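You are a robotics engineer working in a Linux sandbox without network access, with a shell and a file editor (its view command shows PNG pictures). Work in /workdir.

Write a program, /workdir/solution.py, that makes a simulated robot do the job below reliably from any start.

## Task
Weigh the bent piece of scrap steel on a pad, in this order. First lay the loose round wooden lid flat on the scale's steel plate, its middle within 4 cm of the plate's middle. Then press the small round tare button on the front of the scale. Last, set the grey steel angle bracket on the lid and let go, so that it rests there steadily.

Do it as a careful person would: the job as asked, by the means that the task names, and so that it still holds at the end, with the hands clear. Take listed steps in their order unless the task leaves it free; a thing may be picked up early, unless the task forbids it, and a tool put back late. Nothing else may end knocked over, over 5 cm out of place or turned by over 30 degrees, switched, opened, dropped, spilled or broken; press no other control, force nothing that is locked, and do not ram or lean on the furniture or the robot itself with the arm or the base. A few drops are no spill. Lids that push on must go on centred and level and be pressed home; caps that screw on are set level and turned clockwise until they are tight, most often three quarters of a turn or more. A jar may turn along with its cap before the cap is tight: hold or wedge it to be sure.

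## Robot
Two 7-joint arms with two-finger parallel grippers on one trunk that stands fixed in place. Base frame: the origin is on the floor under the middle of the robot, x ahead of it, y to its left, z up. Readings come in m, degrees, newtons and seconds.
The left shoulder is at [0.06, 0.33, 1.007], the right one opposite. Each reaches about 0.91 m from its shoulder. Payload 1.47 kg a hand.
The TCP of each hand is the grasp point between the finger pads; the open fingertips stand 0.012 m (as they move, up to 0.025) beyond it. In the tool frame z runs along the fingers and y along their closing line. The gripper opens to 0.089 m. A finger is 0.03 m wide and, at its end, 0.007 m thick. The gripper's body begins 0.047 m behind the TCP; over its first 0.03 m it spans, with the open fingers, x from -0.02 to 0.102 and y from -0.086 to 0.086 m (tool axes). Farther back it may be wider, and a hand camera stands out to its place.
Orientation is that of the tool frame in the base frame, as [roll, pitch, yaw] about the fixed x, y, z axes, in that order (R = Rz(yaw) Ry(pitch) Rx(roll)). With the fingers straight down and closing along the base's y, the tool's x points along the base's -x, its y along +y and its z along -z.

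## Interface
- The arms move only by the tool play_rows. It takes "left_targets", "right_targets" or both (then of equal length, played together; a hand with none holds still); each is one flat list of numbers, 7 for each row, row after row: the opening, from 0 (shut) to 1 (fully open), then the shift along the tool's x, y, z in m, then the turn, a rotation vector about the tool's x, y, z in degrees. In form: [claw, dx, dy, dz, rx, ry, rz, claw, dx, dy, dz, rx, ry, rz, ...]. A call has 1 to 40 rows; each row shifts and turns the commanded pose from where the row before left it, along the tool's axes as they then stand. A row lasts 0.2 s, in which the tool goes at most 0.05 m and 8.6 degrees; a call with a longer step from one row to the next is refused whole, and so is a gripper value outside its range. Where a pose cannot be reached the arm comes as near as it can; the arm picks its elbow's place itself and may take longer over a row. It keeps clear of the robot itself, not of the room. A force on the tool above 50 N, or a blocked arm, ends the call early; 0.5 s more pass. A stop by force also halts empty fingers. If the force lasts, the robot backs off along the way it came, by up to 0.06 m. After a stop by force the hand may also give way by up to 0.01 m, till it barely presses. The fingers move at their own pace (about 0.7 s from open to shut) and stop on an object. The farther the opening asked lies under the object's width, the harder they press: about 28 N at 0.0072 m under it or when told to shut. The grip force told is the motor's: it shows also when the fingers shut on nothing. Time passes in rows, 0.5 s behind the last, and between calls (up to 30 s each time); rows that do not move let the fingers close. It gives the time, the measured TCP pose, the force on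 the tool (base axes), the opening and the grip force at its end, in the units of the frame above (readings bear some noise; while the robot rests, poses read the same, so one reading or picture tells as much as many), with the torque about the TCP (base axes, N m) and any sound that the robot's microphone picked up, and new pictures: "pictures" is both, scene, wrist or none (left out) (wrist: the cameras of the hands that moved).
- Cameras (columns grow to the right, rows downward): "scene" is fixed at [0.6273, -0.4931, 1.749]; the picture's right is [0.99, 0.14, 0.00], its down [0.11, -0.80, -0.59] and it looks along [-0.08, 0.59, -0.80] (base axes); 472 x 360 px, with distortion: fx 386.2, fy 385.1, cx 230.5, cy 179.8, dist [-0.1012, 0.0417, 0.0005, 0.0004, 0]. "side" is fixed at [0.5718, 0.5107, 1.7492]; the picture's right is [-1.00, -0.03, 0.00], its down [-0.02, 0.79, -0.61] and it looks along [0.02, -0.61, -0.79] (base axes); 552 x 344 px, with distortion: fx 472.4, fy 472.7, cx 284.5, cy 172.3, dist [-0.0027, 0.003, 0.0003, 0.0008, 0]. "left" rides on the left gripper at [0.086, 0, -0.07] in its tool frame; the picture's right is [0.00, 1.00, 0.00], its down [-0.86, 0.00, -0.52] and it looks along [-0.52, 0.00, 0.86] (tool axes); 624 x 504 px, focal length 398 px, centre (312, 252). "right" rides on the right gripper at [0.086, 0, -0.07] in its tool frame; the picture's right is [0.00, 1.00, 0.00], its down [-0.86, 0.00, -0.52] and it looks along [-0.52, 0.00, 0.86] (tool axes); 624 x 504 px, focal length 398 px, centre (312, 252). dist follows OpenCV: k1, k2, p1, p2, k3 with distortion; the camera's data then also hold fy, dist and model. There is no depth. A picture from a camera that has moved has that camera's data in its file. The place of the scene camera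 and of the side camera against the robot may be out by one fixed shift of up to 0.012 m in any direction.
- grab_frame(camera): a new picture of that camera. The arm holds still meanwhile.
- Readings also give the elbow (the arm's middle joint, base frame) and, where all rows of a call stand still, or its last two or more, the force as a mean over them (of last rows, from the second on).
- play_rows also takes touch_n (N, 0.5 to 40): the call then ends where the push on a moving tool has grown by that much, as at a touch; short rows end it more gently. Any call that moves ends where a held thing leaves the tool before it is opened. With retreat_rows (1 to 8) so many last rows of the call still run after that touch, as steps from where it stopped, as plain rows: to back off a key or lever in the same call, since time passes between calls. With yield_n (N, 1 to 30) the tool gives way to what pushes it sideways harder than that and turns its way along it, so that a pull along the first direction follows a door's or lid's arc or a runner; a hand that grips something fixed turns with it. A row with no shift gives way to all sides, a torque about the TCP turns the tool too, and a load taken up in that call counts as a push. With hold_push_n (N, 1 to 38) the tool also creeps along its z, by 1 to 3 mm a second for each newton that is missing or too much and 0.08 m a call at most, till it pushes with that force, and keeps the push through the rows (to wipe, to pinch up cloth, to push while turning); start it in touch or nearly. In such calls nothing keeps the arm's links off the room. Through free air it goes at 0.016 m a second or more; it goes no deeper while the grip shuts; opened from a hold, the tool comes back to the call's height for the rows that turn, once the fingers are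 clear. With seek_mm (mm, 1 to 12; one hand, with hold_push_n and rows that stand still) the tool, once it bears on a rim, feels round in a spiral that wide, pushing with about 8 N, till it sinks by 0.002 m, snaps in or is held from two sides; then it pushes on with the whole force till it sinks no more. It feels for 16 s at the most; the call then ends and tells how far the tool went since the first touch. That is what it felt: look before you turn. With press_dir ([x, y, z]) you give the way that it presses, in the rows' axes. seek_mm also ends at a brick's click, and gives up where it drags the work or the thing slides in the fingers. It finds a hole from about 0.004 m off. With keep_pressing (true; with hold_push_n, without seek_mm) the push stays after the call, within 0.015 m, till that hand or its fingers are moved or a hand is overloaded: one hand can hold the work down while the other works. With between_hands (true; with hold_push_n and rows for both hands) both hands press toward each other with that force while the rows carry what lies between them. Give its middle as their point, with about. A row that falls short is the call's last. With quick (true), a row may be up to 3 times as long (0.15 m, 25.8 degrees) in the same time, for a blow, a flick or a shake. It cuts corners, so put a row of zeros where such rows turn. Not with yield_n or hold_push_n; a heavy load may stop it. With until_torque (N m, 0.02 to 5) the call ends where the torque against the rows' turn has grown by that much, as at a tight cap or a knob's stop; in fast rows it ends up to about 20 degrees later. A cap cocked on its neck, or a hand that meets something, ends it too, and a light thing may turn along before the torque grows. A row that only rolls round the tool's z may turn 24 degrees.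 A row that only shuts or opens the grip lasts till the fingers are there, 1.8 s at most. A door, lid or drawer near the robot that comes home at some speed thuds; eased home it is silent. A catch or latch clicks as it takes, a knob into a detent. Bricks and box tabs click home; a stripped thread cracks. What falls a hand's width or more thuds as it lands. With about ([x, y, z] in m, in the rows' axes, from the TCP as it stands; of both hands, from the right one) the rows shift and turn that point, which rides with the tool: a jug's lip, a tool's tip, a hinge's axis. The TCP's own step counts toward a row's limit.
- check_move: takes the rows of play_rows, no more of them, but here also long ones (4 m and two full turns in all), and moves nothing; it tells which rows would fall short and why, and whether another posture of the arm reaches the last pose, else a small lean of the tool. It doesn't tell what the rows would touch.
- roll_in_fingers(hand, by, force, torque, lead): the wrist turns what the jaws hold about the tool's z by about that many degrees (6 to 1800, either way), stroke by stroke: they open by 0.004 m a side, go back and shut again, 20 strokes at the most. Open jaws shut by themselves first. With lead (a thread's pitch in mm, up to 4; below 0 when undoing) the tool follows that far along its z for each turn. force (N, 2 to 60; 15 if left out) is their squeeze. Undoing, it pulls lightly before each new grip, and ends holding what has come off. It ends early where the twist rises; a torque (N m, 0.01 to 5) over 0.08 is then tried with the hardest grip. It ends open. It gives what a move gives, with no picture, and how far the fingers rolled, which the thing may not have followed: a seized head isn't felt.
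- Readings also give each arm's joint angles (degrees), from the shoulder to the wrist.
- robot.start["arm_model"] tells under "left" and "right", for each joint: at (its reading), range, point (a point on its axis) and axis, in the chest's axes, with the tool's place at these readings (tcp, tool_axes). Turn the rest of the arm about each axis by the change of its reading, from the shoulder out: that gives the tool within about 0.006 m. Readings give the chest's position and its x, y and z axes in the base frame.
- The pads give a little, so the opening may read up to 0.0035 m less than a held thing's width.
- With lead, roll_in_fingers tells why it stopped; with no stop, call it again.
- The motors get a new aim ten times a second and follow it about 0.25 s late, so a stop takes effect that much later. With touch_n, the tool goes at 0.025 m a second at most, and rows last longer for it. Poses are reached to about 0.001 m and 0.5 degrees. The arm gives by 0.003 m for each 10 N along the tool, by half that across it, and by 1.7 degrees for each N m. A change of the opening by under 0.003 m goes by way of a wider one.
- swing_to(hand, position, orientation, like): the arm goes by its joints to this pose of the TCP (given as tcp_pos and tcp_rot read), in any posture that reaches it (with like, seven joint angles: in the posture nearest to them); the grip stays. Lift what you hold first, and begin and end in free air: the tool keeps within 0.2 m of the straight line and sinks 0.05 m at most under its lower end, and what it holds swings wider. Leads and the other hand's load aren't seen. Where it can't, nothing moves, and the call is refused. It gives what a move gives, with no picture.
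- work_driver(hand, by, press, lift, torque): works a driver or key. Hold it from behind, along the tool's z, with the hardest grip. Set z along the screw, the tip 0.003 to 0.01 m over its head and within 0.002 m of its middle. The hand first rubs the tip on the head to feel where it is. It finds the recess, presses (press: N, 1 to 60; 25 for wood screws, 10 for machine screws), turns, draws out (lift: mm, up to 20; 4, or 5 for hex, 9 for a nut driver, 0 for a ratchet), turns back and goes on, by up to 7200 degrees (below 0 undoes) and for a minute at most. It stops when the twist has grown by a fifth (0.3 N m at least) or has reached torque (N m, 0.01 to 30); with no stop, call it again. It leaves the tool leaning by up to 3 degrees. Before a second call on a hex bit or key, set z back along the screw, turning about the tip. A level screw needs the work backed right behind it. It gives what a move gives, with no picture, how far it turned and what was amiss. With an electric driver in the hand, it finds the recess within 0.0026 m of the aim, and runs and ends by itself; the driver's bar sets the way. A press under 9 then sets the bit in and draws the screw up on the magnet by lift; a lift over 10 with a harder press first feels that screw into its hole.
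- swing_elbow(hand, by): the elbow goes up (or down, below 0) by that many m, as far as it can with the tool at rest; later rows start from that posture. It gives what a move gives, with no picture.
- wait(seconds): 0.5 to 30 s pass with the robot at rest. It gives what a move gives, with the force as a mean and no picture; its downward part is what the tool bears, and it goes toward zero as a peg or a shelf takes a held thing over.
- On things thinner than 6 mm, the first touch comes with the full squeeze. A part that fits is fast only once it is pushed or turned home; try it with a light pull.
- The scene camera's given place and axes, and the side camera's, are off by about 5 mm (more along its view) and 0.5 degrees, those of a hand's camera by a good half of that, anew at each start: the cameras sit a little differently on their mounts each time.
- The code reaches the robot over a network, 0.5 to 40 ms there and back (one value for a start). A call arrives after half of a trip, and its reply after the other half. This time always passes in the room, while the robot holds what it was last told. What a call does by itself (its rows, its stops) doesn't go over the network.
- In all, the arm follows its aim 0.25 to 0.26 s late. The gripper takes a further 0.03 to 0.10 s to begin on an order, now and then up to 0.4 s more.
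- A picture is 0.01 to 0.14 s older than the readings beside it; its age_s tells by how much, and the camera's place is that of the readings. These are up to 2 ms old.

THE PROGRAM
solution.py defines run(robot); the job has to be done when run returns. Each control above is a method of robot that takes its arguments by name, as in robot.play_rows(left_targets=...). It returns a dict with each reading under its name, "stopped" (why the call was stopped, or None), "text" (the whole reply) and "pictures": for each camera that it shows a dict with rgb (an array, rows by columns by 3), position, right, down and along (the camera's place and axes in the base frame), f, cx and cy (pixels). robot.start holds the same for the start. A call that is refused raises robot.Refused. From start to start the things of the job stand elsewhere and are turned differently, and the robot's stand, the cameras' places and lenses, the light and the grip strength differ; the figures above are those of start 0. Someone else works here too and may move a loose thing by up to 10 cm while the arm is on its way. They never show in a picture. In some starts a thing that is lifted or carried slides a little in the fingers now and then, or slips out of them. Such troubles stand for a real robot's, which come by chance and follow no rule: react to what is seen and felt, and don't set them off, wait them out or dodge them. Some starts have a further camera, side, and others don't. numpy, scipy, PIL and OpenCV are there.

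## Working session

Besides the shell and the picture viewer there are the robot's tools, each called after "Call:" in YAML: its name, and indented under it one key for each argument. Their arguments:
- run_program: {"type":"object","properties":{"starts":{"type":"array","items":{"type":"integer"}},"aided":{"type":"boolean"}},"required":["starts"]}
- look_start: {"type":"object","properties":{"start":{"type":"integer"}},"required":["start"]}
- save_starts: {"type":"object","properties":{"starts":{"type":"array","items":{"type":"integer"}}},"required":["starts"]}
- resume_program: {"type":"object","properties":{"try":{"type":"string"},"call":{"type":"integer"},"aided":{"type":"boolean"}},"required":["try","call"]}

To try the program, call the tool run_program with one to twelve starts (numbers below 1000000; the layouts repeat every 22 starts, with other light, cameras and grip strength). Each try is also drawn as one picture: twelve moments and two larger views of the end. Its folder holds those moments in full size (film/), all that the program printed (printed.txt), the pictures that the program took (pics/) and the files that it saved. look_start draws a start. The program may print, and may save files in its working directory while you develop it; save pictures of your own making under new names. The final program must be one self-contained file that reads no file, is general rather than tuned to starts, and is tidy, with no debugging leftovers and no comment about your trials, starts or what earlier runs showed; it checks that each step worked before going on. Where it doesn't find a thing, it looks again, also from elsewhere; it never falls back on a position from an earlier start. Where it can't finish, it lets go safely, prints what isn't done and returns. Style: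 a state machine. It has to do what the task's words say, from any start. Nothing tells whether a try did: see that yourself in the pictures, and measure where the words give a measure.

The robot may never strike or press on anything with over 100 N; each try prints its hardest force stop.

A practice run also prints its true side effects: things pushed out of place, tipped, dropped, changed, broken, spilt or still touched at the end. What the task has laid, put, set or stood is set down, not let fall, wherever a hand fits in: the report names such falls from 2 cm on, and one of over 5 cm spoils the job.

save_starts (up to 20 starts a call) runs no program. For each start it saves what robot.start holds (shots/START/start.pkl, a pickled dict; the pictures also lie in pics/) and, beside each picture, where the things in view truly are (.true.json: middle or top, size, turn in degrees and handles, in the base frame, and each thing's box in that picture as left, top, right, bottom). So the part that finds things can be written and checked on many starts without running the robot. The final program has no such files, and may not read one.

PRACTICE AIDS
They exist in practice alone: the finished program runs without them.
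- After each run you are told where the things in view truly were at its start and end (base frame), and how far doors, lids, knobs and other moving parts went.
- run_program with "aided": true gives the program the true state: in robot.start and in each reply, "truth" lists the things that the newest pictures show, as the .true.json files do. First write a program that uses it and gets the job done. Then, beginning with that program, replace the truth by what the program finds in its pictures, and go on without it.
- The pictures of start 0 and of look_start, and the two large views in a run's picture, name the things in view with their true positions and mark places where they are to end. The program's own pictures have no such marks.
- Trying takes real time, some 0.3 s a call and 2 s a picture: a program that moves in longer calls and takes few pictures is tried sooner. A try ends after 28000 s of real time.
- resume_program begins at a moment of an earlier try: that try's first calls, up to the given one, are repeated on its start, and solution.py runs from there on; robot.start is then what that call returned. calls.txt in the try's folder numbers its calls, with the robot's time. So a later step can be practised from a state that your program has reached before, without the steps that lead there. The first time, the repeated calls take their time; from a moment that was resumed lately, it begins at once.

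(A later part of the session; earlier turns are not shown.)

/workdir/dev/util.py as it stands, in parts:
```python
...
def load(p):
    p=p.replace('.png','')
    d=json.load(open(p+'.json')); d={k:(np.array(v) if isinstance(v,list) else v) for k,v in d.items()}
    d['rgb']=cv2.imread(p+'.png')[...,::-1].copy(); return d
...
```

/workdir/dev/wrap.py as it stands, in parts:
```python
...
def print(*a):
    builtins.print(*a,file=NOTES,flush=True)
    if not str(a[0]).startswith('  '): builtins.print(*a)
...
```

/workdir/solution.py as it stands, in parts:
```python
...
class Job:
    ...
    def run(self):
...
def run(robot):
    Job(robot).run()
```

View /workdir/dev/m.png

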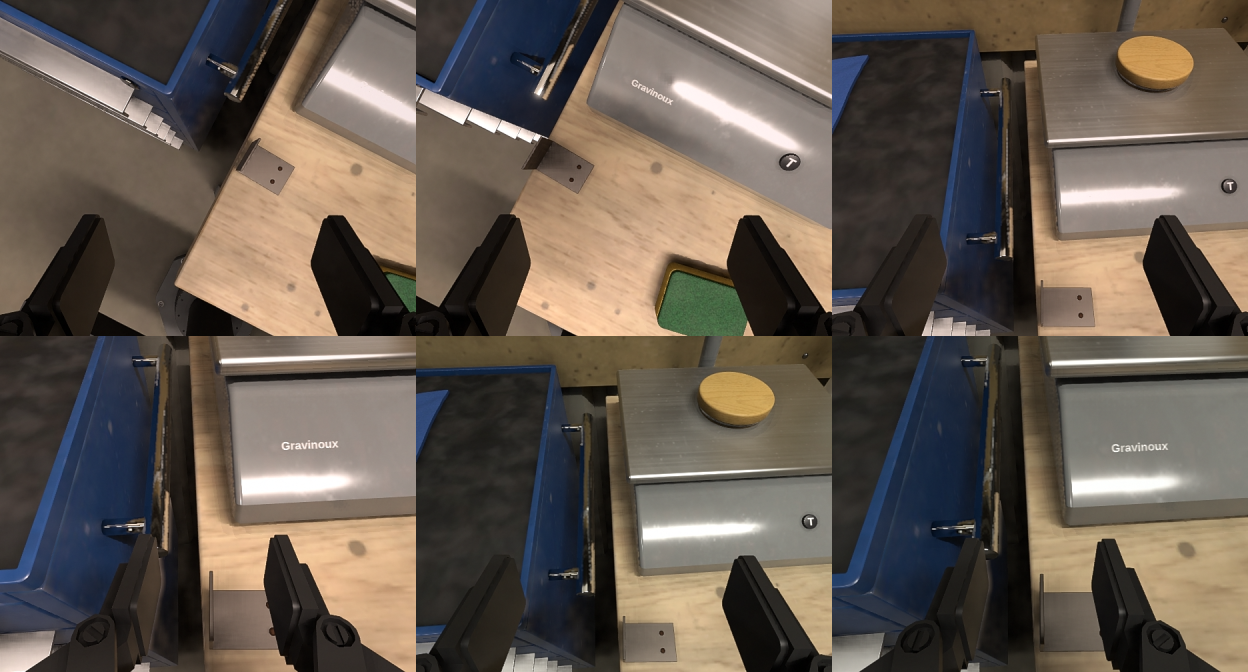

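Call:
run_program:
  starts: [4711,9034,15873,23456,38291,47002,59917,61234,77777,83106,95550,104729]

```text
start 4711: the program ran to its end; ended at 266 s after 160 calls; force stops 0; side effects: none; picture: runs/027_start4711/film.png
truly, at the start (base frame, m): lid middle [0.537, 0.255, 0.913], turned 135.0 degrees; sample scale pan top [0.608, 0.636, 1.005], turned -45.0 degrees; sample scale tare button middle [0.535, 0.478, 0.964], slid to -0.0 (shut 0.0, open 0.002); steel angle bracket middle [0.265, 0.392, 0.922], turned 164.0 degrees; sponge middle [0.417, 0.346, 0.916]; batch ticket middle [0.636, 0.141, 0.9], turned -49.0 degrees
truly, at the end (base frame, m): lid middle [0.603, 0.635, 1.018], turned 135.0 degrees; sample scale pan top [0.608, 0.636, 1.005], turned -45.0 degrees; sample scale tare button middle [0.535, 0.478, 0.964], slid to -0.0 (shut 0.0, open 0.002); steel angle bracket middle [0.604, 0.636, 1.053], turned -86.0 degrees
truly, parts that move: sample scale tare button slides from 0 (shut) to 2 (open) mm: -0 at the start, -0 to 2 on the way, -0 at the end; spray bottle trigger turns from 0 (shut) to 20 (open) degrees: -0 at the start, -0 to -0 on the way, -0 at the end; left sample bench drawer slides from 0 (shut) to 415 (open) mm: 0 at the start, 0 to 0 on the way, 0 at the end
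Done: the lid is on the plate, the scale is tared and the bracket rests on the lid.

start 9034: the program ran to its end; ended at 275 s after 164 calls; force stops 0; side effects: none; picture: runs/027_start9034/film.png
truly, at the start (base frame, m): lid middle [0.51, -0.2, 0.913], turned 90.0 degrees; sample scale pan top [0.83, 0.02, 1.005], turned -90.0 degrees; sample scale tare button middle [0.666, -0.04, 0.964], slid to -0.0 (shut 0.0, open 0.002); steel angle bracket middle [0.576, 0.093, 0.922], turned -17.0 degrees; sponge middle [0.49, -0.05, 0.916]
truly, at the end (base frame, m): lid middle [0.83, 0.023, 1.018], turned 89.0 degrees; sample scale pan top [0.83, 0.02, 1.005], turned -90.0 degrees; sample scale tare button middle [0.666, -0.04, 0.964], slid to -0.0 (shut 0.0, open 0.002); steel angle bracket middle [0.831, 0.02, 1.053], turned 25.0 degrees
truly, parts that move: sample scale tare button slides from 0 (shut) to 2 (open) mm: -0 at the start, -0 to 2 on the way, -0 at the end; spray bottle trigger turns from 0 (shut) to 20 (open) degrees: -0 at the start, -0 to -0 on the way, -0 at the end; left sample bench drawer slides from 0 (shut) to 415 (open) mm: 0 at the start, 0 to 0 on the way, 0 at the end
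Done: the lid is on the plate, the scale is tared and the bracket rests on the lid.

start 15873: the program ran to its end; ended at 293 s after 167 calls; force stops 0; side effects: none; picture: runs/027_start15873/film.png
truly, at the start (base frame, m): lid middle [0.46, -0.25, 0.913], turned 90.0 degrees; sample scale pan top [0.78, -0.03, 1.005], turned -90.0 degrees; sample scale tare button middle [0.616, -0.09, 0.964], slid to -0.0 (shut 0.0, open 0.002); steel angle bracket middle [0.359, 0.077, 0.922], turned -163.0 degrees; sponge middle [0.44, -0.1, 0.916]; batch ticket middle [0.45, -0.4, 0.9], turned -94.0 degrees
truly, at the end (base frame, m): lid middle [0.778, -0.027, 1.018], turned 92.0 degrees; sample scale pan top [0.78, -0.03, 1.005], turned -90.0 degrees; sample scale tare button middle [0.616, -0.09, 0.964], slid to -0.0 (shut 0.0, open 0.002); steel angle bracket middle [0.778, -0.027, 1.053], turned 113.0 degrees; lid middle [0.62, -0.64, 1.09], turned -180.0 degrees
truly, parts that move: sample scale tare button slides from 0 (shut) to 2 (open) mm: -0 at the start, -0 to 2 on the way, -0 at the end; spray bottle trigger turns from 0 (shut) to 20 (open) degrees: -0 at the start, -0 to -0 on the way, -0 at the end; left sample bench drawer slides from 0 (shut) to 415 (open) mm: 0 at the start, 0 to 0 on the way, 0 at the end
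Done: the lid is on the plate, the scale is tared and the bracket rests on the lid.

start 23456: the program ran to its end; ended at 269 s after 164 calls; force stops 0; side effects: none; picture: runs/027_start23456/film.png
truly, at the start (base frame, m): lid middle [0.51, -0.2, 0.913], turned 90.0 degrees; sample scale pan top [0.83, 0.02, 1.005], turned -90.0 degrees; sample scale tare button middle [0.666, -0.04, 0.964], slid to -0.0 (shut 0.0, open 0.002); steel angle bracket middle [0.507, 0.172, 0.922], turned -81.0 degrees; sponge middle [0.49, -0.05, 0.916]; batch ticket middle [0.5, -0.35, 0.9], turned -94.0 degrees
truly, at the end (base frame, m): lid middle [0.83, 0.017, 1.018], turned 94.0 degrees; sample scale pan top [0.83, 0.02, 1.005], turned -90.0 degrees; sample scale tare button middle [0.666, -0.04, 0.964], slid to -0.0 (shut 0.0, open 0.002); steel angle bracket middle [0.831, 0.015, 1.053], turned -114.0 degrees
truly, parts that move: sample scale tare button slides from 0 (shut) to 2 (open) mm: -0 at the start, -0 to 2 on the way, -0 at the end; spray bottle trigger turns from 0 (shut) to 20 (open) degrees: -0 at the start, -0 to -0 on the way, -0 at the end; left sample bench drawer slides from 0 (shut) to 415 (open) mm: 0 at the start, 0 to 0 on the way, 0 at the end
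Done: the lid is on the plate, the scale is tared and the bracket rests on the lid.

start 38291: the program ran to its end; ended at 268 s after 161 calls; force stops 0; side effects: none; picture: runs/027_start38291/film.png
truly, at the start (base frame, m): lid middle [0.46, -0.25, 0.913], turned 90.0 degrees; sample scale pan top [0.78, -0.03, 1.005], turned -90.0 degrees; sample scale tare button middle [0.616, -0.09, 0.964], slid to -0.0 (shut 0.0, open 0.002); steel angle bracket middle [0.359, 0.077, 0.922], turned -163.0 degrees; sponge middle [0.44, -0.1, 0.916]; batch ticket middle [0.45, -0.4, 0.9], turned -94.0 degrees
truly, at the end (base frame, m): lid middle [0.78, -0.025, 1.018], turned 88.0 degrees; sample scale pan top [0.78, -0.03, 1.005], turned -90.0 degrees; sample scale tare button middle [0.616, -0.09, 0.964], slid to -0.0 (shut 0.0, open 0.002); steel angle bracket middle [0.782, -0.024, 1.053], turned 88.0 degrees; lid middle [0.62, -0.64, 1.09], turned -180.0 degrees
truly, parts that move: sample scale tare button slides from 0 (shut) to 2 (open) mm: -0 at the start, -0 to 2 on the way, -0 at the end; spray bottle trigger turns from 0 (shut) to 20 (open) degrees: -0 at the start, -0 to -0 on the way, -0 at the end; left sample bench drawer slides from 0 (shut) to 415 (open) mm: 0 at the start, 0 to 0 on the way, 0 at the end
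Done: the lid is on the plate, the scale is tared and the bracket rests on the lid.

start 47002: the program ran to its end; ended at 263 s after 164 calls; force stops 0; side effects: none; picture: runs/027_start47002/film.png
truly, at the start (base frame, m): lid middle [0.51, -0.15, 0.913], turned 90.0 degrees; sample scale pan top [0.83, 0.07, 1.005], turned -90.0 degrees; sample scale tare button middle [0.666, 0.01, 0.964], slid to -0.0 (shut 0.0, open 0.002); steel angle bracket middle [0.553, 0.155, 0.922], turned -16.0 degrees; batch ticket middle [0.5, -0.3, 0.9], turned -94.0 degrees; sponge middle [0.49, 0.0, 0.916]
truly, at the end (base frame, m): lid middle [0.832, 0.073, 1.018], turned 78.0 degrees; sample scale pan top [0.83, 0.07, 1.005], turned -90.0 degrees; sample scale tare button middle [0.666, 0.01, 0.964], slid to -0.0 (shut 0.0, open 0.002); steel angle bracket middle [0.832, 0.074, 1.053], turned -108.0 degrees
truly, parts that move: sample scale tare button slides from 0 (shut) to 2 (open) mm: -0 at the start, -0 to 2 on the way, -0 at the end; spray bottle trigger turns from 0 (shut) to 20 (open) degrees: -0 at the start, -0 to -0 on the way, -0 at the end; left sample bench drawer slides from 0 (shut) to 415 (open) mm: 0 at the start, 0 to 0 on the way, 0 at the end
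Done: the lid is on the plate, the scale is tared and the bracket rests on the lid.

start 59917: the program ran to its end; ended at 272 s after 161 calls; force stops 0; side effects: none; picture: runs/027_start59917/film.png
truly, at the start (base frame, m): lid middle [0.46, -0.25, 0.913], turned 90.0 degrees; sample scale pan top [0.78, -0.03, 1.005], turned -90.0 degrees; sample scale tare button middle [0.616, -0.09, 0.964], slid to -0.0 (shut 0.0, open 0.002); steel angle bracket middle [0.359, 0.077, 0.922], turned -163.0 degrees; sponge middle [0.44, -0.1, 0.916]; sample scale middle [0.76, -0.03, 1.11], turned -90.0 degrees; batch ticket middle [0.45, -0.4, 0.9], turned -94.0 degrees
truly, at the end (base frame, m): lid middle [0.779, -0.028, 1.018], turned 90.0 degrees; sample scale pan top [0.78, -0.03, 1.005], turned -90.0 degrees; sample scale tare button middle [0.616, -0.09, 0.964], slid to -0.0 (shut 0.0, open 0.002); steel angle bracket middle [0.78, -0.026, 1.053], turned 88.0 degrees; lid middle [0.62, -0.64, 1.09], turned -180.0 degrees
truly, parts that move: sample scale tare button slides from 0 (shut) to 2 (open) mm: -0 at the start, -0 to 2 on the way, -0 at the end; spray bottle trigger turns from 0 (shut) to 20 (open) degrees: -0 at the start, -0 to -0 on the way, -0 at the end; left sample bench drawer slides from 0 (shut) to 415 (open) mm: 0 at the start, 0 to 0 on the way, 0 at the end
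Done: the lid is on the plate, the scale is tared and the bracket rests on the lid.

start 61234: the program ran to its end; ended at 269 s after 164 calls; force stops 0; side effects: none; picture: runs/027_start61234/film.png
truly, at the start (base frame, m): lid middle [0.51, -0.15, 0.913], turned 90.0 degrees; sample scale pan top [0.83, 0.07, 1.005], turned -90.0 degrees; sample scale tare button middle [0.666, 0.01, 0.964], slid to -0.0 (shut 0.0, open 0.002); steel angle bracket middle [0.465, 0.198, 0.922], turned 168.0 degrees; sponge middle [0.49, 0.0, 0.916]; batch ticket middle [0.5, -0.3, 0.9], turned -94.0 degrees
truly, at the end (base frame, m): lid middle [0.83, 0.074, 1.018], turned 84.0 degrees; sample scale pan top [0.83, 0.07, 1.005], turned -90.0 degrees; sample scale tare button middle [0.666, 0.01, 0.964], slid to -0.0 (shut 0.0, open 0.002); steel angle bracket middle [0.831, 0.074, 1.053], turned 73.0 degrees
truly, parts that move: sample scale tare button slides from 0 (shut) to 2 (open) mm: -0 at the start, -0 to 2 on the way, -0 at the end; spray bottle trigger turns from 0 (shut) to 20 (open) degrees: -0 at the start, -0 to -0 on the way, -0 at the end; left sample bench drawer slides from 0 (shut) to 415 (open) mm: 0 at the start, 0 to 0 on the way, 0 at the end
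Done: the lid is on the plate, the scale is tared and the bracket rests on the lid.

start 77777: the program ran to its end; ended at 287 s after 165 calls; force stops 0; side effects: none; picture: runs/027_start77777/film.png
truly, at the start (base frame, m): lid middle [0.31, -0.1, 0.913], turned 90.0 degrees; sample scale pan top [0.63, 0.12, 1.005], turned -90.0 degrees; sample scale tare button middle [0.466, 0.06, 0.964], slid to -0.0 (shut 0.0, open 0.002); steel angle bracket middle [0.255, 0.166, 0.922], turned -162.0 degrees; sponge middle [0.29, 0.05, 0.916]; batch ticket middle [0.3, -0.25, 0.9], turned -94.0 degrees; rubber stamp middle [0.53, -0.17, 0.939], turned -90.0 degrees; spray bottle trigger middle [0.73, -0.113, 1.125], turned to -0.0 degrees (shut 0.0, open 20.0)
truly, at the end (base frame, m): lid middle [0.627, 0.121, 1.018], turned 89.0 degrees; sample scale pan top [0.63, 0.12, 1.005], turned -90.0 degrees; sample scale tare button middle [0.466, 0.06, 0.964], slid to -0.0 (shut 0.0, open 0.002); steel angle bracket middle [0.629, 0.122, 1.053], turned 103.0 degrees; lid middle [0.47, -0.49, 1.09], turned -180.0 degrees; measuring jug middle [0.33, -0.67, 0.972], turned -70.0 degrees; deionised water jug middle [0.47, -0.49, 0.999], turned -180.0 degrees
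truly, parts that move: sample scale tare button slides from 0 (shut) to 2 (open) mm: -0 at the start, -0 to 2 on the way, -0 at the end; spray bottle trigger turns from 0 (shut) to 20 (open) degrees: -0 at the start, -0 to -0 on the way, -0 at the end; left sample bench drawer slides from 0 (shut) to 415 (open) mm: 0 at the start, 0 to 0 on the way, 0 at the end
Done: the lid is on the plate, the scale is tared and the bracket rests on the lid.

start 83106: the program ran to its end; ended at 249 s after 158 calls; force stops 0; side effects: none; picture: runs/027_start83106/film.png
truly, at the start (base frame, m): lid middle [0.502, 0.219, 0.913], turned 135.0 degrees; sample scale pan top [0.573, 0.601, 1.005], turned -45.0 degrees; sample scale tare button middle [0.5, 0.443, 0.964], slid to -0.0 (shut 0.0, open 0.002); steel angle bracket middle [0.27, 0.443, 0.922], turned 54.0 degrees; sponge middle [0.382, 0.311, 0.916]
truly, at the end (base frame, m): lid middle [0.57, 0.6, 1.018], turned 134.0 degrees; sample scale pan top [0.573, 0.601, 1.005], turned -45.0 degrees; sample scale tare button middle [0.5, 0.443, 0.964], slid to -0.0 (shut 0.0, open 0.002); steel angle bracket middle [0.572, 0.6, 1.053], turned -62.0 degrees
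truly, parts that move: sample scale tare button slides from 0 (shut) to 2 (open) mm: -0 at the start, -0 to 2 on the way, -0 at the end; spray bottle trigger turns from 0 (shut) to 20 (open) degrees: -0 at the start, -0 to -0 on the way, -0 at the end; left sample bench drawer slides from 0 (shut) to 415 (open) mm: 0 at the start, 0 to 0 on the way, 0 at the end
Done: the lid is on the plate, the scale is tared and the bracket rests on the lid.

start 95550: the program ran to its end; ended at 269 s after 162 calls; force stops 0; side effects: none; picture: runs/027_start95550/film.png
truly, at the start (base frame, m): lid middle [0.51, -0.2, 0.913], turned 90.0 degrees; sample scale pan top [0.83, 0.02, 1.005], turned -90.0 degrees; sample scale tare button middle [0.666, -0.04, 0.964], slid to -0.0 (shut 0.0, open 0.002); steel angle bracket middle [0.507, 0.172, 0.922], turned -81.0 degrees; sponge middle [0.49, -0.05, 0.916]
truly, at the end (base frame, m): lid middle [0.83, 0.021, 1.018], turned 92.0 degrees; sample scale pan top [0.83, 0.02, 1.005], turned -90.0 degrees; sample scale tare button middle [0.666, -0.04, 0.964], slid to -0.0 (shut 0.0, open 0.002); steel angle bracket middle [0.83, 0.021, 1.053], turned -112.0 degrees
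truly, parts that move: sample scale tare button slides from 0 (shut) to 2 (open) mm: -0 at the start, -0 to 2 on the way, -0 at the end; spray bottle trigger turns from 0 (shut) to 20 (open) degrees: -0 at the start, -0 to -0 on the way, -0 at the end; left sample bench drawer slides from 0 (shut) to 415 (open) mm: 0 at the start, 0 to 0 on the way, 0 at the end
Done: the lid is on the plate, the scale is tared and the bracket rests on the lid.

start 104729: the program ran to its end; ended at 257 s after 162 calls; force stops 0; side effects: none; picture: runs/027_start104729/film.png
truly, at the start (base frame, m): lid middle [0.56, -0.15, 0.913], turned 90.0 degrees; sample scale pan top [0.88, 0.07, 1.005], turned -90.0 degrees; sample scale tare button middle [0.716, 0.01, 0.964], slid to -0.0 (shut 0.0, open 0.002); steel angle bracket middle [0.624, 0.094, 0.922], turned 98.0 degrees; sponge middle [0.54, 0.0, 0.916]; batch ticket middle [0.55, -0.3, 0.9], turned -94.0 degrees
truly, at the end (base frame, m): lid middle [0.879, 0.07, 1.018], turned 88.0 degrees; sample scale pan top [0.88, 0.07, 1.005], turned -90.0 degrees; sample scale tare button middle [0.716, 0.01, 0.964], slid to -0.0 (shut 0.0, open 0.002); steel angle bracket middle [0.88, 0.07, 1.053], turned 72.0 degrees
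truly, parts that move: sample scale tare button slides from 0 (shut) to 2 (open) mm: -0 at the start, -0 to 2 on the way, -0 at the end; spray bottle trigger turns from 0 (shut) to 20 (open) degrees: -0 at the start, -0 to -0 on the way, -0 at the end; left sample bench drawer slides from 0 (shut) to 415 (open) mm: 0 at the start, 0 to 0 on the way, 0 at the end
Done: the lid is on the plate, the scale is tared and the bracket rests on the lid.
```

```bash
cd /workdir/dev; cat > x10.py <<'EOF'
import pickle,sys,copy,warnings,numpy as np
sys.path.insert(0,'/workdir'); sys.dont_write_bytecode=True
import solution as S
from scipy.spatial.transform import Rotation
start=pickle.load(open('/workdir/shots/0/start.pkl','rb'))
class Refuser:
    class Refused(Exception): pass
    start=start
    def __getattr__(s,n):
        def f(**k): raise s.Refused('no')
        return f
print('--- all refused'); S.run(Refuser())
class Blind(Refuser):
    def __init__(s): s.r={k:v for k,v in start.items() if k!='pictures'}; s.r.update(stopped=None,text='every row is in reach')
    def wait(s,**k): return s.r
    def check_move(s,**k): return s.r
    def swing_to(s,hand,position,orientation,like):
        s.r.update({hand+'_tcp_pos':position,hand+'_tcp_rot':orientation,hand+'_joint angles':like}); return s.r
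    def play_rows(s,**k):
        h='left' if 'left_targets' in k else 'right'
        p=np.array(s.r[h+'_tcp_pos']); R=Rotation.from_euler('xyz',s.r[h+'_tcp_rot'],degrees=True)
        for row in np.reshape(k[h+'_targets'],(-1,7)): p=p+R.apply(row[1:4]); R=R*Rotation.from_rotvec(row[4:],degrees=True)
        s.r.update({h+'_tcp_pos':p,h+'_tcp_rot':R.as_euler('xyz',degrees=True)}); return s.r
    def grab_frame(s,camera):
        p=dict(start['pictures'][camera]); p['rgb']=np.random.randint(0,12,p['rgb'].shape).astype(np.uint8); return dict(s.r,pictures={camera:p})
print('--- blank pictures'); S.run(Blind())
EOF
time python3 x10.py 2>&1 | tail -24; cd ..; grep -n -i -E "open\(|pickle|truth|note\(|debug|todo|trial|tried|start [0-9]|import " solution.py; md5sum solution.py runs/027_start4711/solution.py
```

```text
--- all refused
survey: no
survey: no
survey: no
survey: no
survey: no
survey: no
survey: no
Not done: laying the lid in the plate's middle; pressing tare; setting the bracket on the lid.
--- blank pictures
survey: no hand can get there
survey: no hand can get there
survey: no hand can get there
survey: the lid on the bench is not to be seen
survey: no hand can get there
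survey: the lid on the bench is not to be seen
survey: the lid on the bench is not to be seen
Not done: laying the lid in the plate's middle; pressing tare; setting the bracket on the lid.
6:from collections import Counter
7:from contextlib import suppress
8:from dataclasses import dataclass, field
9:from functools import cached_property
10:from itertools import product
12:import cv2
13:import numpy as np
14:from scipy import ndimage
15:from scipy.spatial.transform import Rotation
1448:            return cost + 2 * sum(arm is route.arm and np.abs(posture - tried).max() < 0.3
1449:                                  for arm, tried in filter(None, self.unlucky))
d3123f139132bb43d7d01392ae3c9901  solution.py
d3123f139132bb43d7d01392ae3c9901  runs/027_start4711/solution.py
real	0m21.615s
user	0m19.929s
sys	0m1.609s
```

Call:
run_program:
  starts: [131072,202022,271832,314159,424242,555555,618033,707106,866025,999983]

```text
start 131072: the program ran to its end; ended at 250 s after 161 calls; force stops 0; side effects: none; picture: runs/028_start131072/film.png
truly, at the start (base frame, m): lid middle [0.46, -0.25, 0.913], turned 90.0 degrees; sample scale pan top [0.78, -0.03, 1.005], turned -90.0 degrees; sample scale tare button middle [0.616, -0.09, 0.964], slid to -0.0 (shut 0.0, open 0.002); steel angle bracket middle [0.478, 0.105, 0.922], turned -52.0 degrees; sponge middle [0.44, -0.1, 0.916]; batch ticket middle [0.45, -0.4, 0.9], turned -94.0 degrees; sample scale middle [0.76, -0.03, 1.11], turned -90.0 degrees
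truly, at the end (base frame, m): lid middle [0.779, -0.028, 1.018], turned 89.0 degrees; sample scale pan top [0.78, -0.03, 1.005], turned -90.0 degrees; sample scale tare button middle [0.616, -0.09, 0.964], slid to -0.0 (shut 0.0, open 0.002); steel angle bracket middle [0.779, -0.029, 1.053], turned -92.0 degrees; lid middle [0.62, -0.64, 1.09], turned -180.0 degrees
truly, parts that move: sample scale tare button slides from 0 (shut) to 2 (open) mm: -0 at the start, -0 to 2 on the way, -0 at the end; spray bottle trigger turns from 0 (shut) to 20 (open) degrees: -0 at the start, -0 to -0 on the way, -0 at the end; left sample bench drawer slides from 0 (shut) to 415 (open) mm: 0 at the start, 0 to 0 on the way, 0 at the end
Done: the lid is on the plate, the scale is tared and the bracket rests on the lid.

start 202022: the program ran to its end; ended at 266 s after 165 calls; force stops 0; side effects: none; picture: runs/028_start202022/film.png
truly, at the start (base frame, m): lid middle [0.46, -0.25, 0.913], turned 90.0 degrees; sample scale pan top [0.78, -0.03, 1.005], turned -90.0 degrees; sample scale tare button middle [0.616, -0.09, 0.964], slid to -0.0 (shut 0.0, open 0.002); steel angle bracket middle [0.478, 0.105, 0.922], turned -52.0 degrees; sponge middle [0.44, -0.1, 0.916]; batch ticket middle [0.45, -0.4, 0.9], turned -94.0 degrees
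truly, at the end (base frame, m): lid middle [0.78, -0.025, 1.018], turned 92.0 degrees; sample scale pan top [0.78, -0.03, 1.005], turned -90.0 degrees; sample scale tare button middle [0.616, -0.09, 0.964], slid to -0.0 (shut 0.0, open 0.002); steel angle bracket middle [0.781, -0.028, 1.053], turned -92.0 degrees; lid middle [0.62, -0.64, 1.09], turned -180.0 degrees
truly, parts that move: sample scale tare button slides from 0 (shut) to 2 (open) mm: -0 at the start, -0 to 2 on the way, -0 at the end; spray bottle trigger turns from 0 (shut) to 20 (open) degrees: -0 at the start, -0 to -0 on the way, -0 at the end; left sample bench drawer slides from 0 (shut) to 415 (open) mm: 0 at the start, 0 to 0 on the way, 0 at the end
Done: the lid is on the plate, the scale is tared and the bracket rests on the lid.

start 271832: the program ran to its end; ended at 260 s after 164 calls; force stops 0; side effects: none; picture: runs/028_start271832/film.png
truly, at the start (base frame, m): lid middle [0.51, -0.15, 0.913], turned 90.0 degrees; sample scale pan top [0.83, 0.07, 1.005], turned -90.0 degrees; sample scale tare button middle [0.666, 0.01, 0.964], slid to -0.0 (shut 0.0, open 0.002); steel angle bracket middle [0.502, 0.115, 0.922], turned 34.0 degrees; sponge middle [0.49, 0.0, 0.916]; batch ticket middle [0.5, -0.3, 0.9], turned -94.0 degrees
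truly, at the end (base frame, m): lid middle [0.83, 0.07, 1.018], turned 89.0 degrees; sample scale pan top [0.83, 0.07, 1.005], turned -90.0 degrees; sample scale tare button middle [0.666, 0.01, 0.964], slid to -0.0 (shut 0.0, open 0.002); steel angle bracket middle [0.832, 0.071, 1.053], turned 96.0 degrees
truly, parts that move: sample scale tare button slides from 0 (shut) to 2 (open) mm: -0 at the start, -0 to 2 on the way, -0 at the end; spray bottle trigger turns from 0 (shut) to 20 (open) degrees: -0 at the start, -0 to -0 on the way, -0 at the end; left sample bench drawer slides from 0 (shut) to 415 (open) mm: 0 at the start, 0 to 0 on the way, 0 at the end
Done: the lid is on the plate, the scale is tared and the bracket rests on the lid.

start 314159: the program ran to its end; ended at 253 s after 164 calls; force stops 0; side effects: none; picture: runs/028_start314159/film.png
truly, at the start (base frame, m): lid middle [0.51, -0.2, 0.913], turned 90.0 degrees; sample scale pan top [0.83, 0.02, 1.005], turned -90.0 degrees; sample scale tare button middle [0.666, -0.04, 0.964], slid to -0.0 (shut 0.0, open 0.002); steel angle bracket middle [0.444, 0.053, 0.922], turned -41.0 degrees; sponge middle [0.49, -0.05, 0.916]; batch ticket middle [0.5, -0.35, 0.9], turned -94.0 degrees
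truly, at the end (base frame, m): lid middle [0.829, 0.023, 1.018], turned 84.0 degrees; sample scale pan top [0.83, 0.02, 1.005], turned -90.0 degrees; sample scale tare button middle [0.666, -0.04, 0.964], slid to -0.0 (shut 0.0, open 0.002); steel angle bracket middle [0.83, 0.023, 1.053], turned 69.0 degrees
truly, parts that move: sample scale tare button slides from 0 (shut) to 2 (open) mm: -0 at the start, -0 to 2 on the way, -0 at the end; spray bottle trigger turns from 0 (shut) to 20 (open) degrees: -0 at the start, -0 to -0 on the way, -0 at the end; left sample bench drawer slides from 0 (shut) to 415 (open) mm: 0 at the start, 0 to 0 on the way, 0 at the end
Done: the lid is on the plate, the scale is tared and the bracket rests on the lid.

start 424242: the program ran to its end; ended at 256 s after 162 calls; force stops 0; side effects: none; picture: runs/028_start424242/film.png
truly, at the start (base frame, m): lid middle [0.51, -0.2, 0.913], turned 90.0 degrees; sample scale pan top [0.83, 0.02, 1.005], turned -90.0 degrees; sample scale tare button middle [0.666, -0.04, 0.964], slid to -0.0 (shut 0.0, open 0.002); steel angle bracket middle [0.543, 0.165, 0.922], turned -153.0 degrees; sponge middle [0.49, -0.05, 0.916]; batch ticket middle [0.5, -0.35, 0.9], turned -94.0 degrees
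truly, at the end (base frame, m): lid middle [0.832, 0.019, 1.018], turned 82.0 degrees; sample scale pan top [0.83, 0.02, 1.005], turned -90.0 degrees; sample scale tare button middle [0.666, -0.04, 0.964], slid to -0.0 (shut 0.0, open 0.002); steel angle bracket middle [0.832, 0.018, 1.053], turned -112.0 degrees
truly, parts that move: sample scale tare button slides from 0 (shut) to 2 (open) mm: -0 at the start, -0 to 2 on the way, -0 at the end; spray bottle trigger turns from 0 (shut) to 20 (open) degrees: -0 at the start, -0 to -0 on the way, -0 at the end; left sample bench drawer slides from 0 (shut) to 415 (open) mm: 0 at the start, 0 to 0 on the way, 0 at the end
Done: the lid is on the plate, the scale is tared and the bracket rests on the lid.

start 555555: the program ran to its end; ended at 283 s after 166 calls; force stops 0; side effects: none; picture: runs/028_start555555/film.png
truly, at the start (base frame, m): lid middle [0.46, -0.25, 0.913], turned 90.0 degrees; sample scale pan top [0.78, -0.03, 1.005], turned -90.0 degrees; sample scale tare button middle [0.616, -0.09, 0.964], slid to -0.0 (shut 0.0, open 0.002); steel angle bracket middle [0.359, 0.077, 0.922], turned -163.0 degrees; batch ticket middle [0.45, -0.4, 0.9], turned -94.0 degrees; sponge middle [0.44, -0.1, 0.916]; rubber stamp middle [0.68, -0.32, 0.939], turned -90.0 degrees; ink pad middle [0.66, -0.46, 0.908], turned -90.0 degrees; lid middle [0.62, -0.64, 1.09], turned -180.0 degrees
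truly, at the end (base frame, m): lid middle [0.78, -0.027, 1.018], turned 88.0 degrees; sample scale pan top [0.78, -0.03, 1.005], turned -90.0 degrees; sample scale tare button middle [0.616, -0.09, 0.964], slid to -0.0 (shut 0.0, open 0.002); steel angle bracket middle [0.781, -0.028, 1.053], turned 113.0 degrees; lid middle [0.62, -0.64, 1.09], turned -180.0 degrees
truly, parts that move: sample scale tare button slides from 0 (shut) to 2 (open) mm: -0 at the start, -0 to 2 on the way, -0 at the end; spray bottle trigger turns from 0 (shut) to 20 (open) degrees: -0 at the start, -0 to -0 on the way, -0 at the end; left sample bench drawer slides from 0 (shut) to 415 (open) mm: 0 at the start, 0 to 0 on the way, 0 at the end
Done: the lid is on the plate, the scale is tared and the bracket rests on the lid.

start 618033: the program ran to its end; ended at 242 s after 163 calls; force stops 0; side effects: none; picture: runs/028_start618033/film.png
truly, at the start (base frame, m): lid middle [0.56, -0.15, 0.913], turned 90.0 degrees; sample scale pan top [0.88, 0.07, 1.005], turned -90.0 degrees; sample scale tare button middle [0.716, 0.01, 0.964], slid to -0.0 (shut 0.0, open 0.002); steel angle bracket middle [0.624, 0.094, 0.922], turned 98.0 degrees; batch ticket middle [0.55, -0.3, 0.9], turned -94.0 degrees; sponge middle [0.54, 0.0, 0.916]
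truly, at the end (base frame, m): lid middle [0.88, 0.072, 1.018], turned 89.0 degrees; sample scale pan top [0.88, 0.07, 1.005], turned -90.0 degrees; sample scale tare button middle [0.716, 0.01, 0.964], slid to -0.0 (shut 0.0, open 0.002); steel angle bracket middle [0.882, 0.073, 1.053], turned 72.0 degrees
truly, parts that move: sample scale tare button slides from 0 (shut) to 2 (open) mm: -0 at the start, -0 to 2 on the way, -0 at the end; spray bottle trigger turns from 0 (shut) to 20 (open) degrees: -0 at the start, -0 to -0 on the way, -0 at the end; left sample bench drawer slides from 0 (shut) to 415 (open) mm: 0 at the start, 0 to 0 on the way, 0 at the end
Done: the lid is on the plate, the scale is tared and the bracket rests on the lid.

start 707106: the program ran to its end; ended at 259 s after 163 calls; force stops 0; side effects: none; picture: runs/028_start707106/film.png
truly, at the start (base frame, m): lid middle [0.51, -0.2, 0.913], turned 90.0 degrees; sample scale pan top [0.83, 0.02, 1.005], turned -90.0 degrees; sample scale tare button middle [0.666, -0.04, 0.964], slid to -0.0 (shut 0.0, open 0.002); steel angle bracket middle [0.507, 0.172, 0.922], turned -81.0 degrees; sponge middle [0.49, -0.05, 0.916]; batch ticket middle [0.5, -0.35, 0.9], turned -94.0 degrees
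truly, at the end (base frame, m): lid middle [0.83, 0.023, 1.018], turned 91.0 degrees; sample scale pan top [0.83, 0.02, 1.005], turned -90.0 degrees; sample scale tare button middle [0.666, -0.04, 0.964], slid to -0.0 (shut 0.0, open 0.002); steel angle bracket middle [0.831, 0.022, 1.053], turned -113.0 degrees
truly, parts that move: sample scale tare button slides from 0 (shut) to 2 (open) mm: -0 at the start, -0 to 2 on the way, -0 at the end; spray bottle trigger turns from 0 (shut) to 20 (open) degrees: -0 at the start, -0 to -0 on the way, -0 at the end; left sample bench drawer slides from 0 (shut) to 415 (open) mm: 0 at the start, 0 to 0 on the way, 0 at the end
Done: the lid is on the plate, the scale is tared and the bracket rests on the lid.

start 866025: the program ran to its end; ended at 251 s after 161 calls; force stops 0; side effects: none; picture: runs/028_start866025/film.png
truly, at the start (base frame, m): lid middle [0.46, -0.25, 0.913], turned 90.0 degrees; sample scale pan top [0.78, -0.03, 1.005], turned -90.0 degrees; sample scale tare button middle [0.616, -0.09, 0.964], slid to -0.0 (shut 0.0, open 0.002); steel angle bracket middle [0.414, 0.09, 0.922], turned -13.0 degrees; sponge middle [0.44, -0.1, 0.916]; batch ticket middle [0.45, -0.4, 0.9], turned -94.0 degrees
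truly, at the end (base frame, m): lid middle [0.779, -0.024, 1.018], turned 83.0 degrees; sample scale pan top [0.78, -0.03, 1.005], turned -90.0 degrees; sample scale tare button middle [0.616, -0.09, 0.964], slid to -0.0 (shut 0.0, open 0.002); steel angle bracket middle [0.779, -0.024, 1.053], turned -92.0 degrees; lid middle [0.62, -0.64, 1.09], turned -180.0 degrees
truly, parts that move: sample scale tare button slides from 0 (shut) to 2 (open) mm: -0 at the start, -0 to 2 on the way, -0 at the end; spray bottle trigger turns from 0 (shut) to 20 (open) degrees: -0 at the start, -0 to -0 on the way, -0 at the end; left sample bench drawer slides from 0 (shut) to 415 (open) mm: 0 at the start, 0 to 0 on the way, 0 at the end
Done: the lid is on the plate, the scale is tared and the bracket rests on the lid.

start 999983: the program ran to its end; ended at 258 s after 161 calls; force stops 0; side effects: none; picture: runs/028_start999983/film.png
truly, at the start (base frame, m): lid middle [0.46, -0.25, 0.913], turned 90.0 degrees; sample scale pan top [0.78, -0.03, 1.005], turned -90.0 degrees; sample scale tare button middle [0.616, -0.09, 0.964], slid to -0.0 (shut 0.0, open 0.002); steel angle bracket middle [0.414, 0.09, 0.922], turned -13.0 degrees; sponge middle [0.44, -0.1, 0.916]; batch ticket middle [0.45, -0.4, 0.9], turned -94.0 degrees
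truly, at the end (base frame, m): lid middle [0.78, -0.027, 1.018], turned 90.0 degrees; sample scale pan top [0.78, -0.03, 1.005], turned -90.0 degrees; sample scale tare button middle [0.616, -0.09, 0.964], slid to -0.0 (shut 0.0, open 0.002); steel angle bracket middle [0.782, -0.03, 1.053], turned -93.0 degrees; lid middle [0.62, -0.64, 1.09], turned -180.0 degrees
truly, parts that move: sample scale tare button slides from 0 (shut) to 2 (open) mm: -0 at the start, -0 to 2 on the way, -0 at the end; spray bottle trigger turns from 0 (shut) to 20 (open) degrees: -0 at the start, -0 to -0 on the way, -0 at the end; left sample bench drawer slides from 0 (shut) to 415 (open) mm: 0 at the start, 0 to 0 on the way, 0 at the end
Done: the lid is on the plate, the scale is tared and the bracket rests on the lid.
```

View /workdir/runs/028_start999983/film.png

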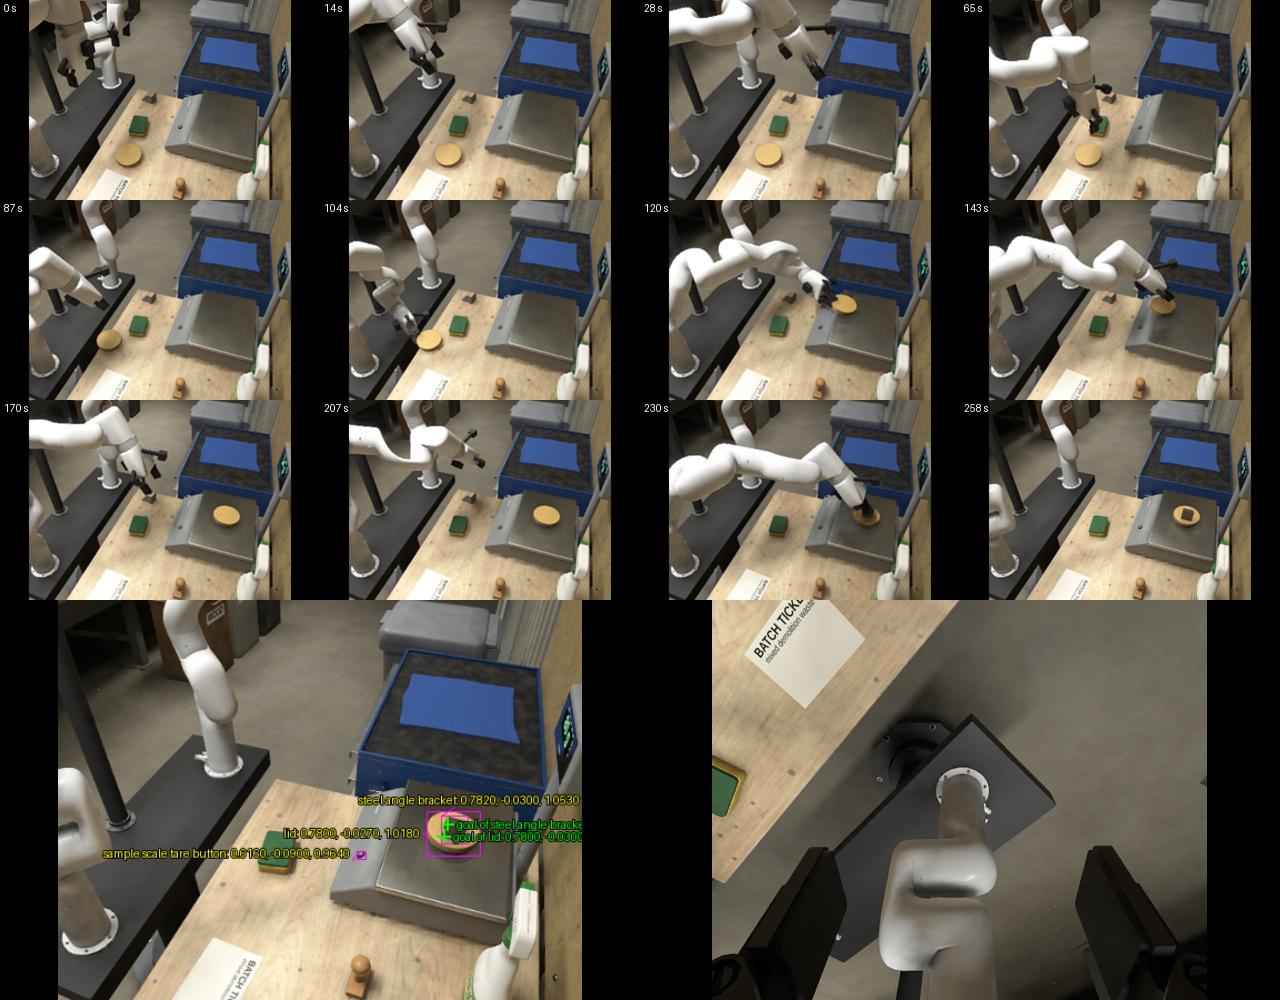

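```bash
cd /workdir; md5sum solution.py runs/025_start1012/solution.py runs/028_start999983/solution.py; cat runs/02[5-8]_*/printed.txt | sort | uniq -c
```

```text
d3123f139132bb43d7d01392ae3c9901  solution.py
d3123f139132bb43d7d01392ae3c9901  runs/025_start1012/solution.py
d3123f139132bb43d7d01392ae3c9901  runs/028_start999983/solution.py
     44 Done: the lid is on the plate, the scale is tared and the bracket rests on the lid.
      1 pick_bracket: the bracket seems to have moved
```

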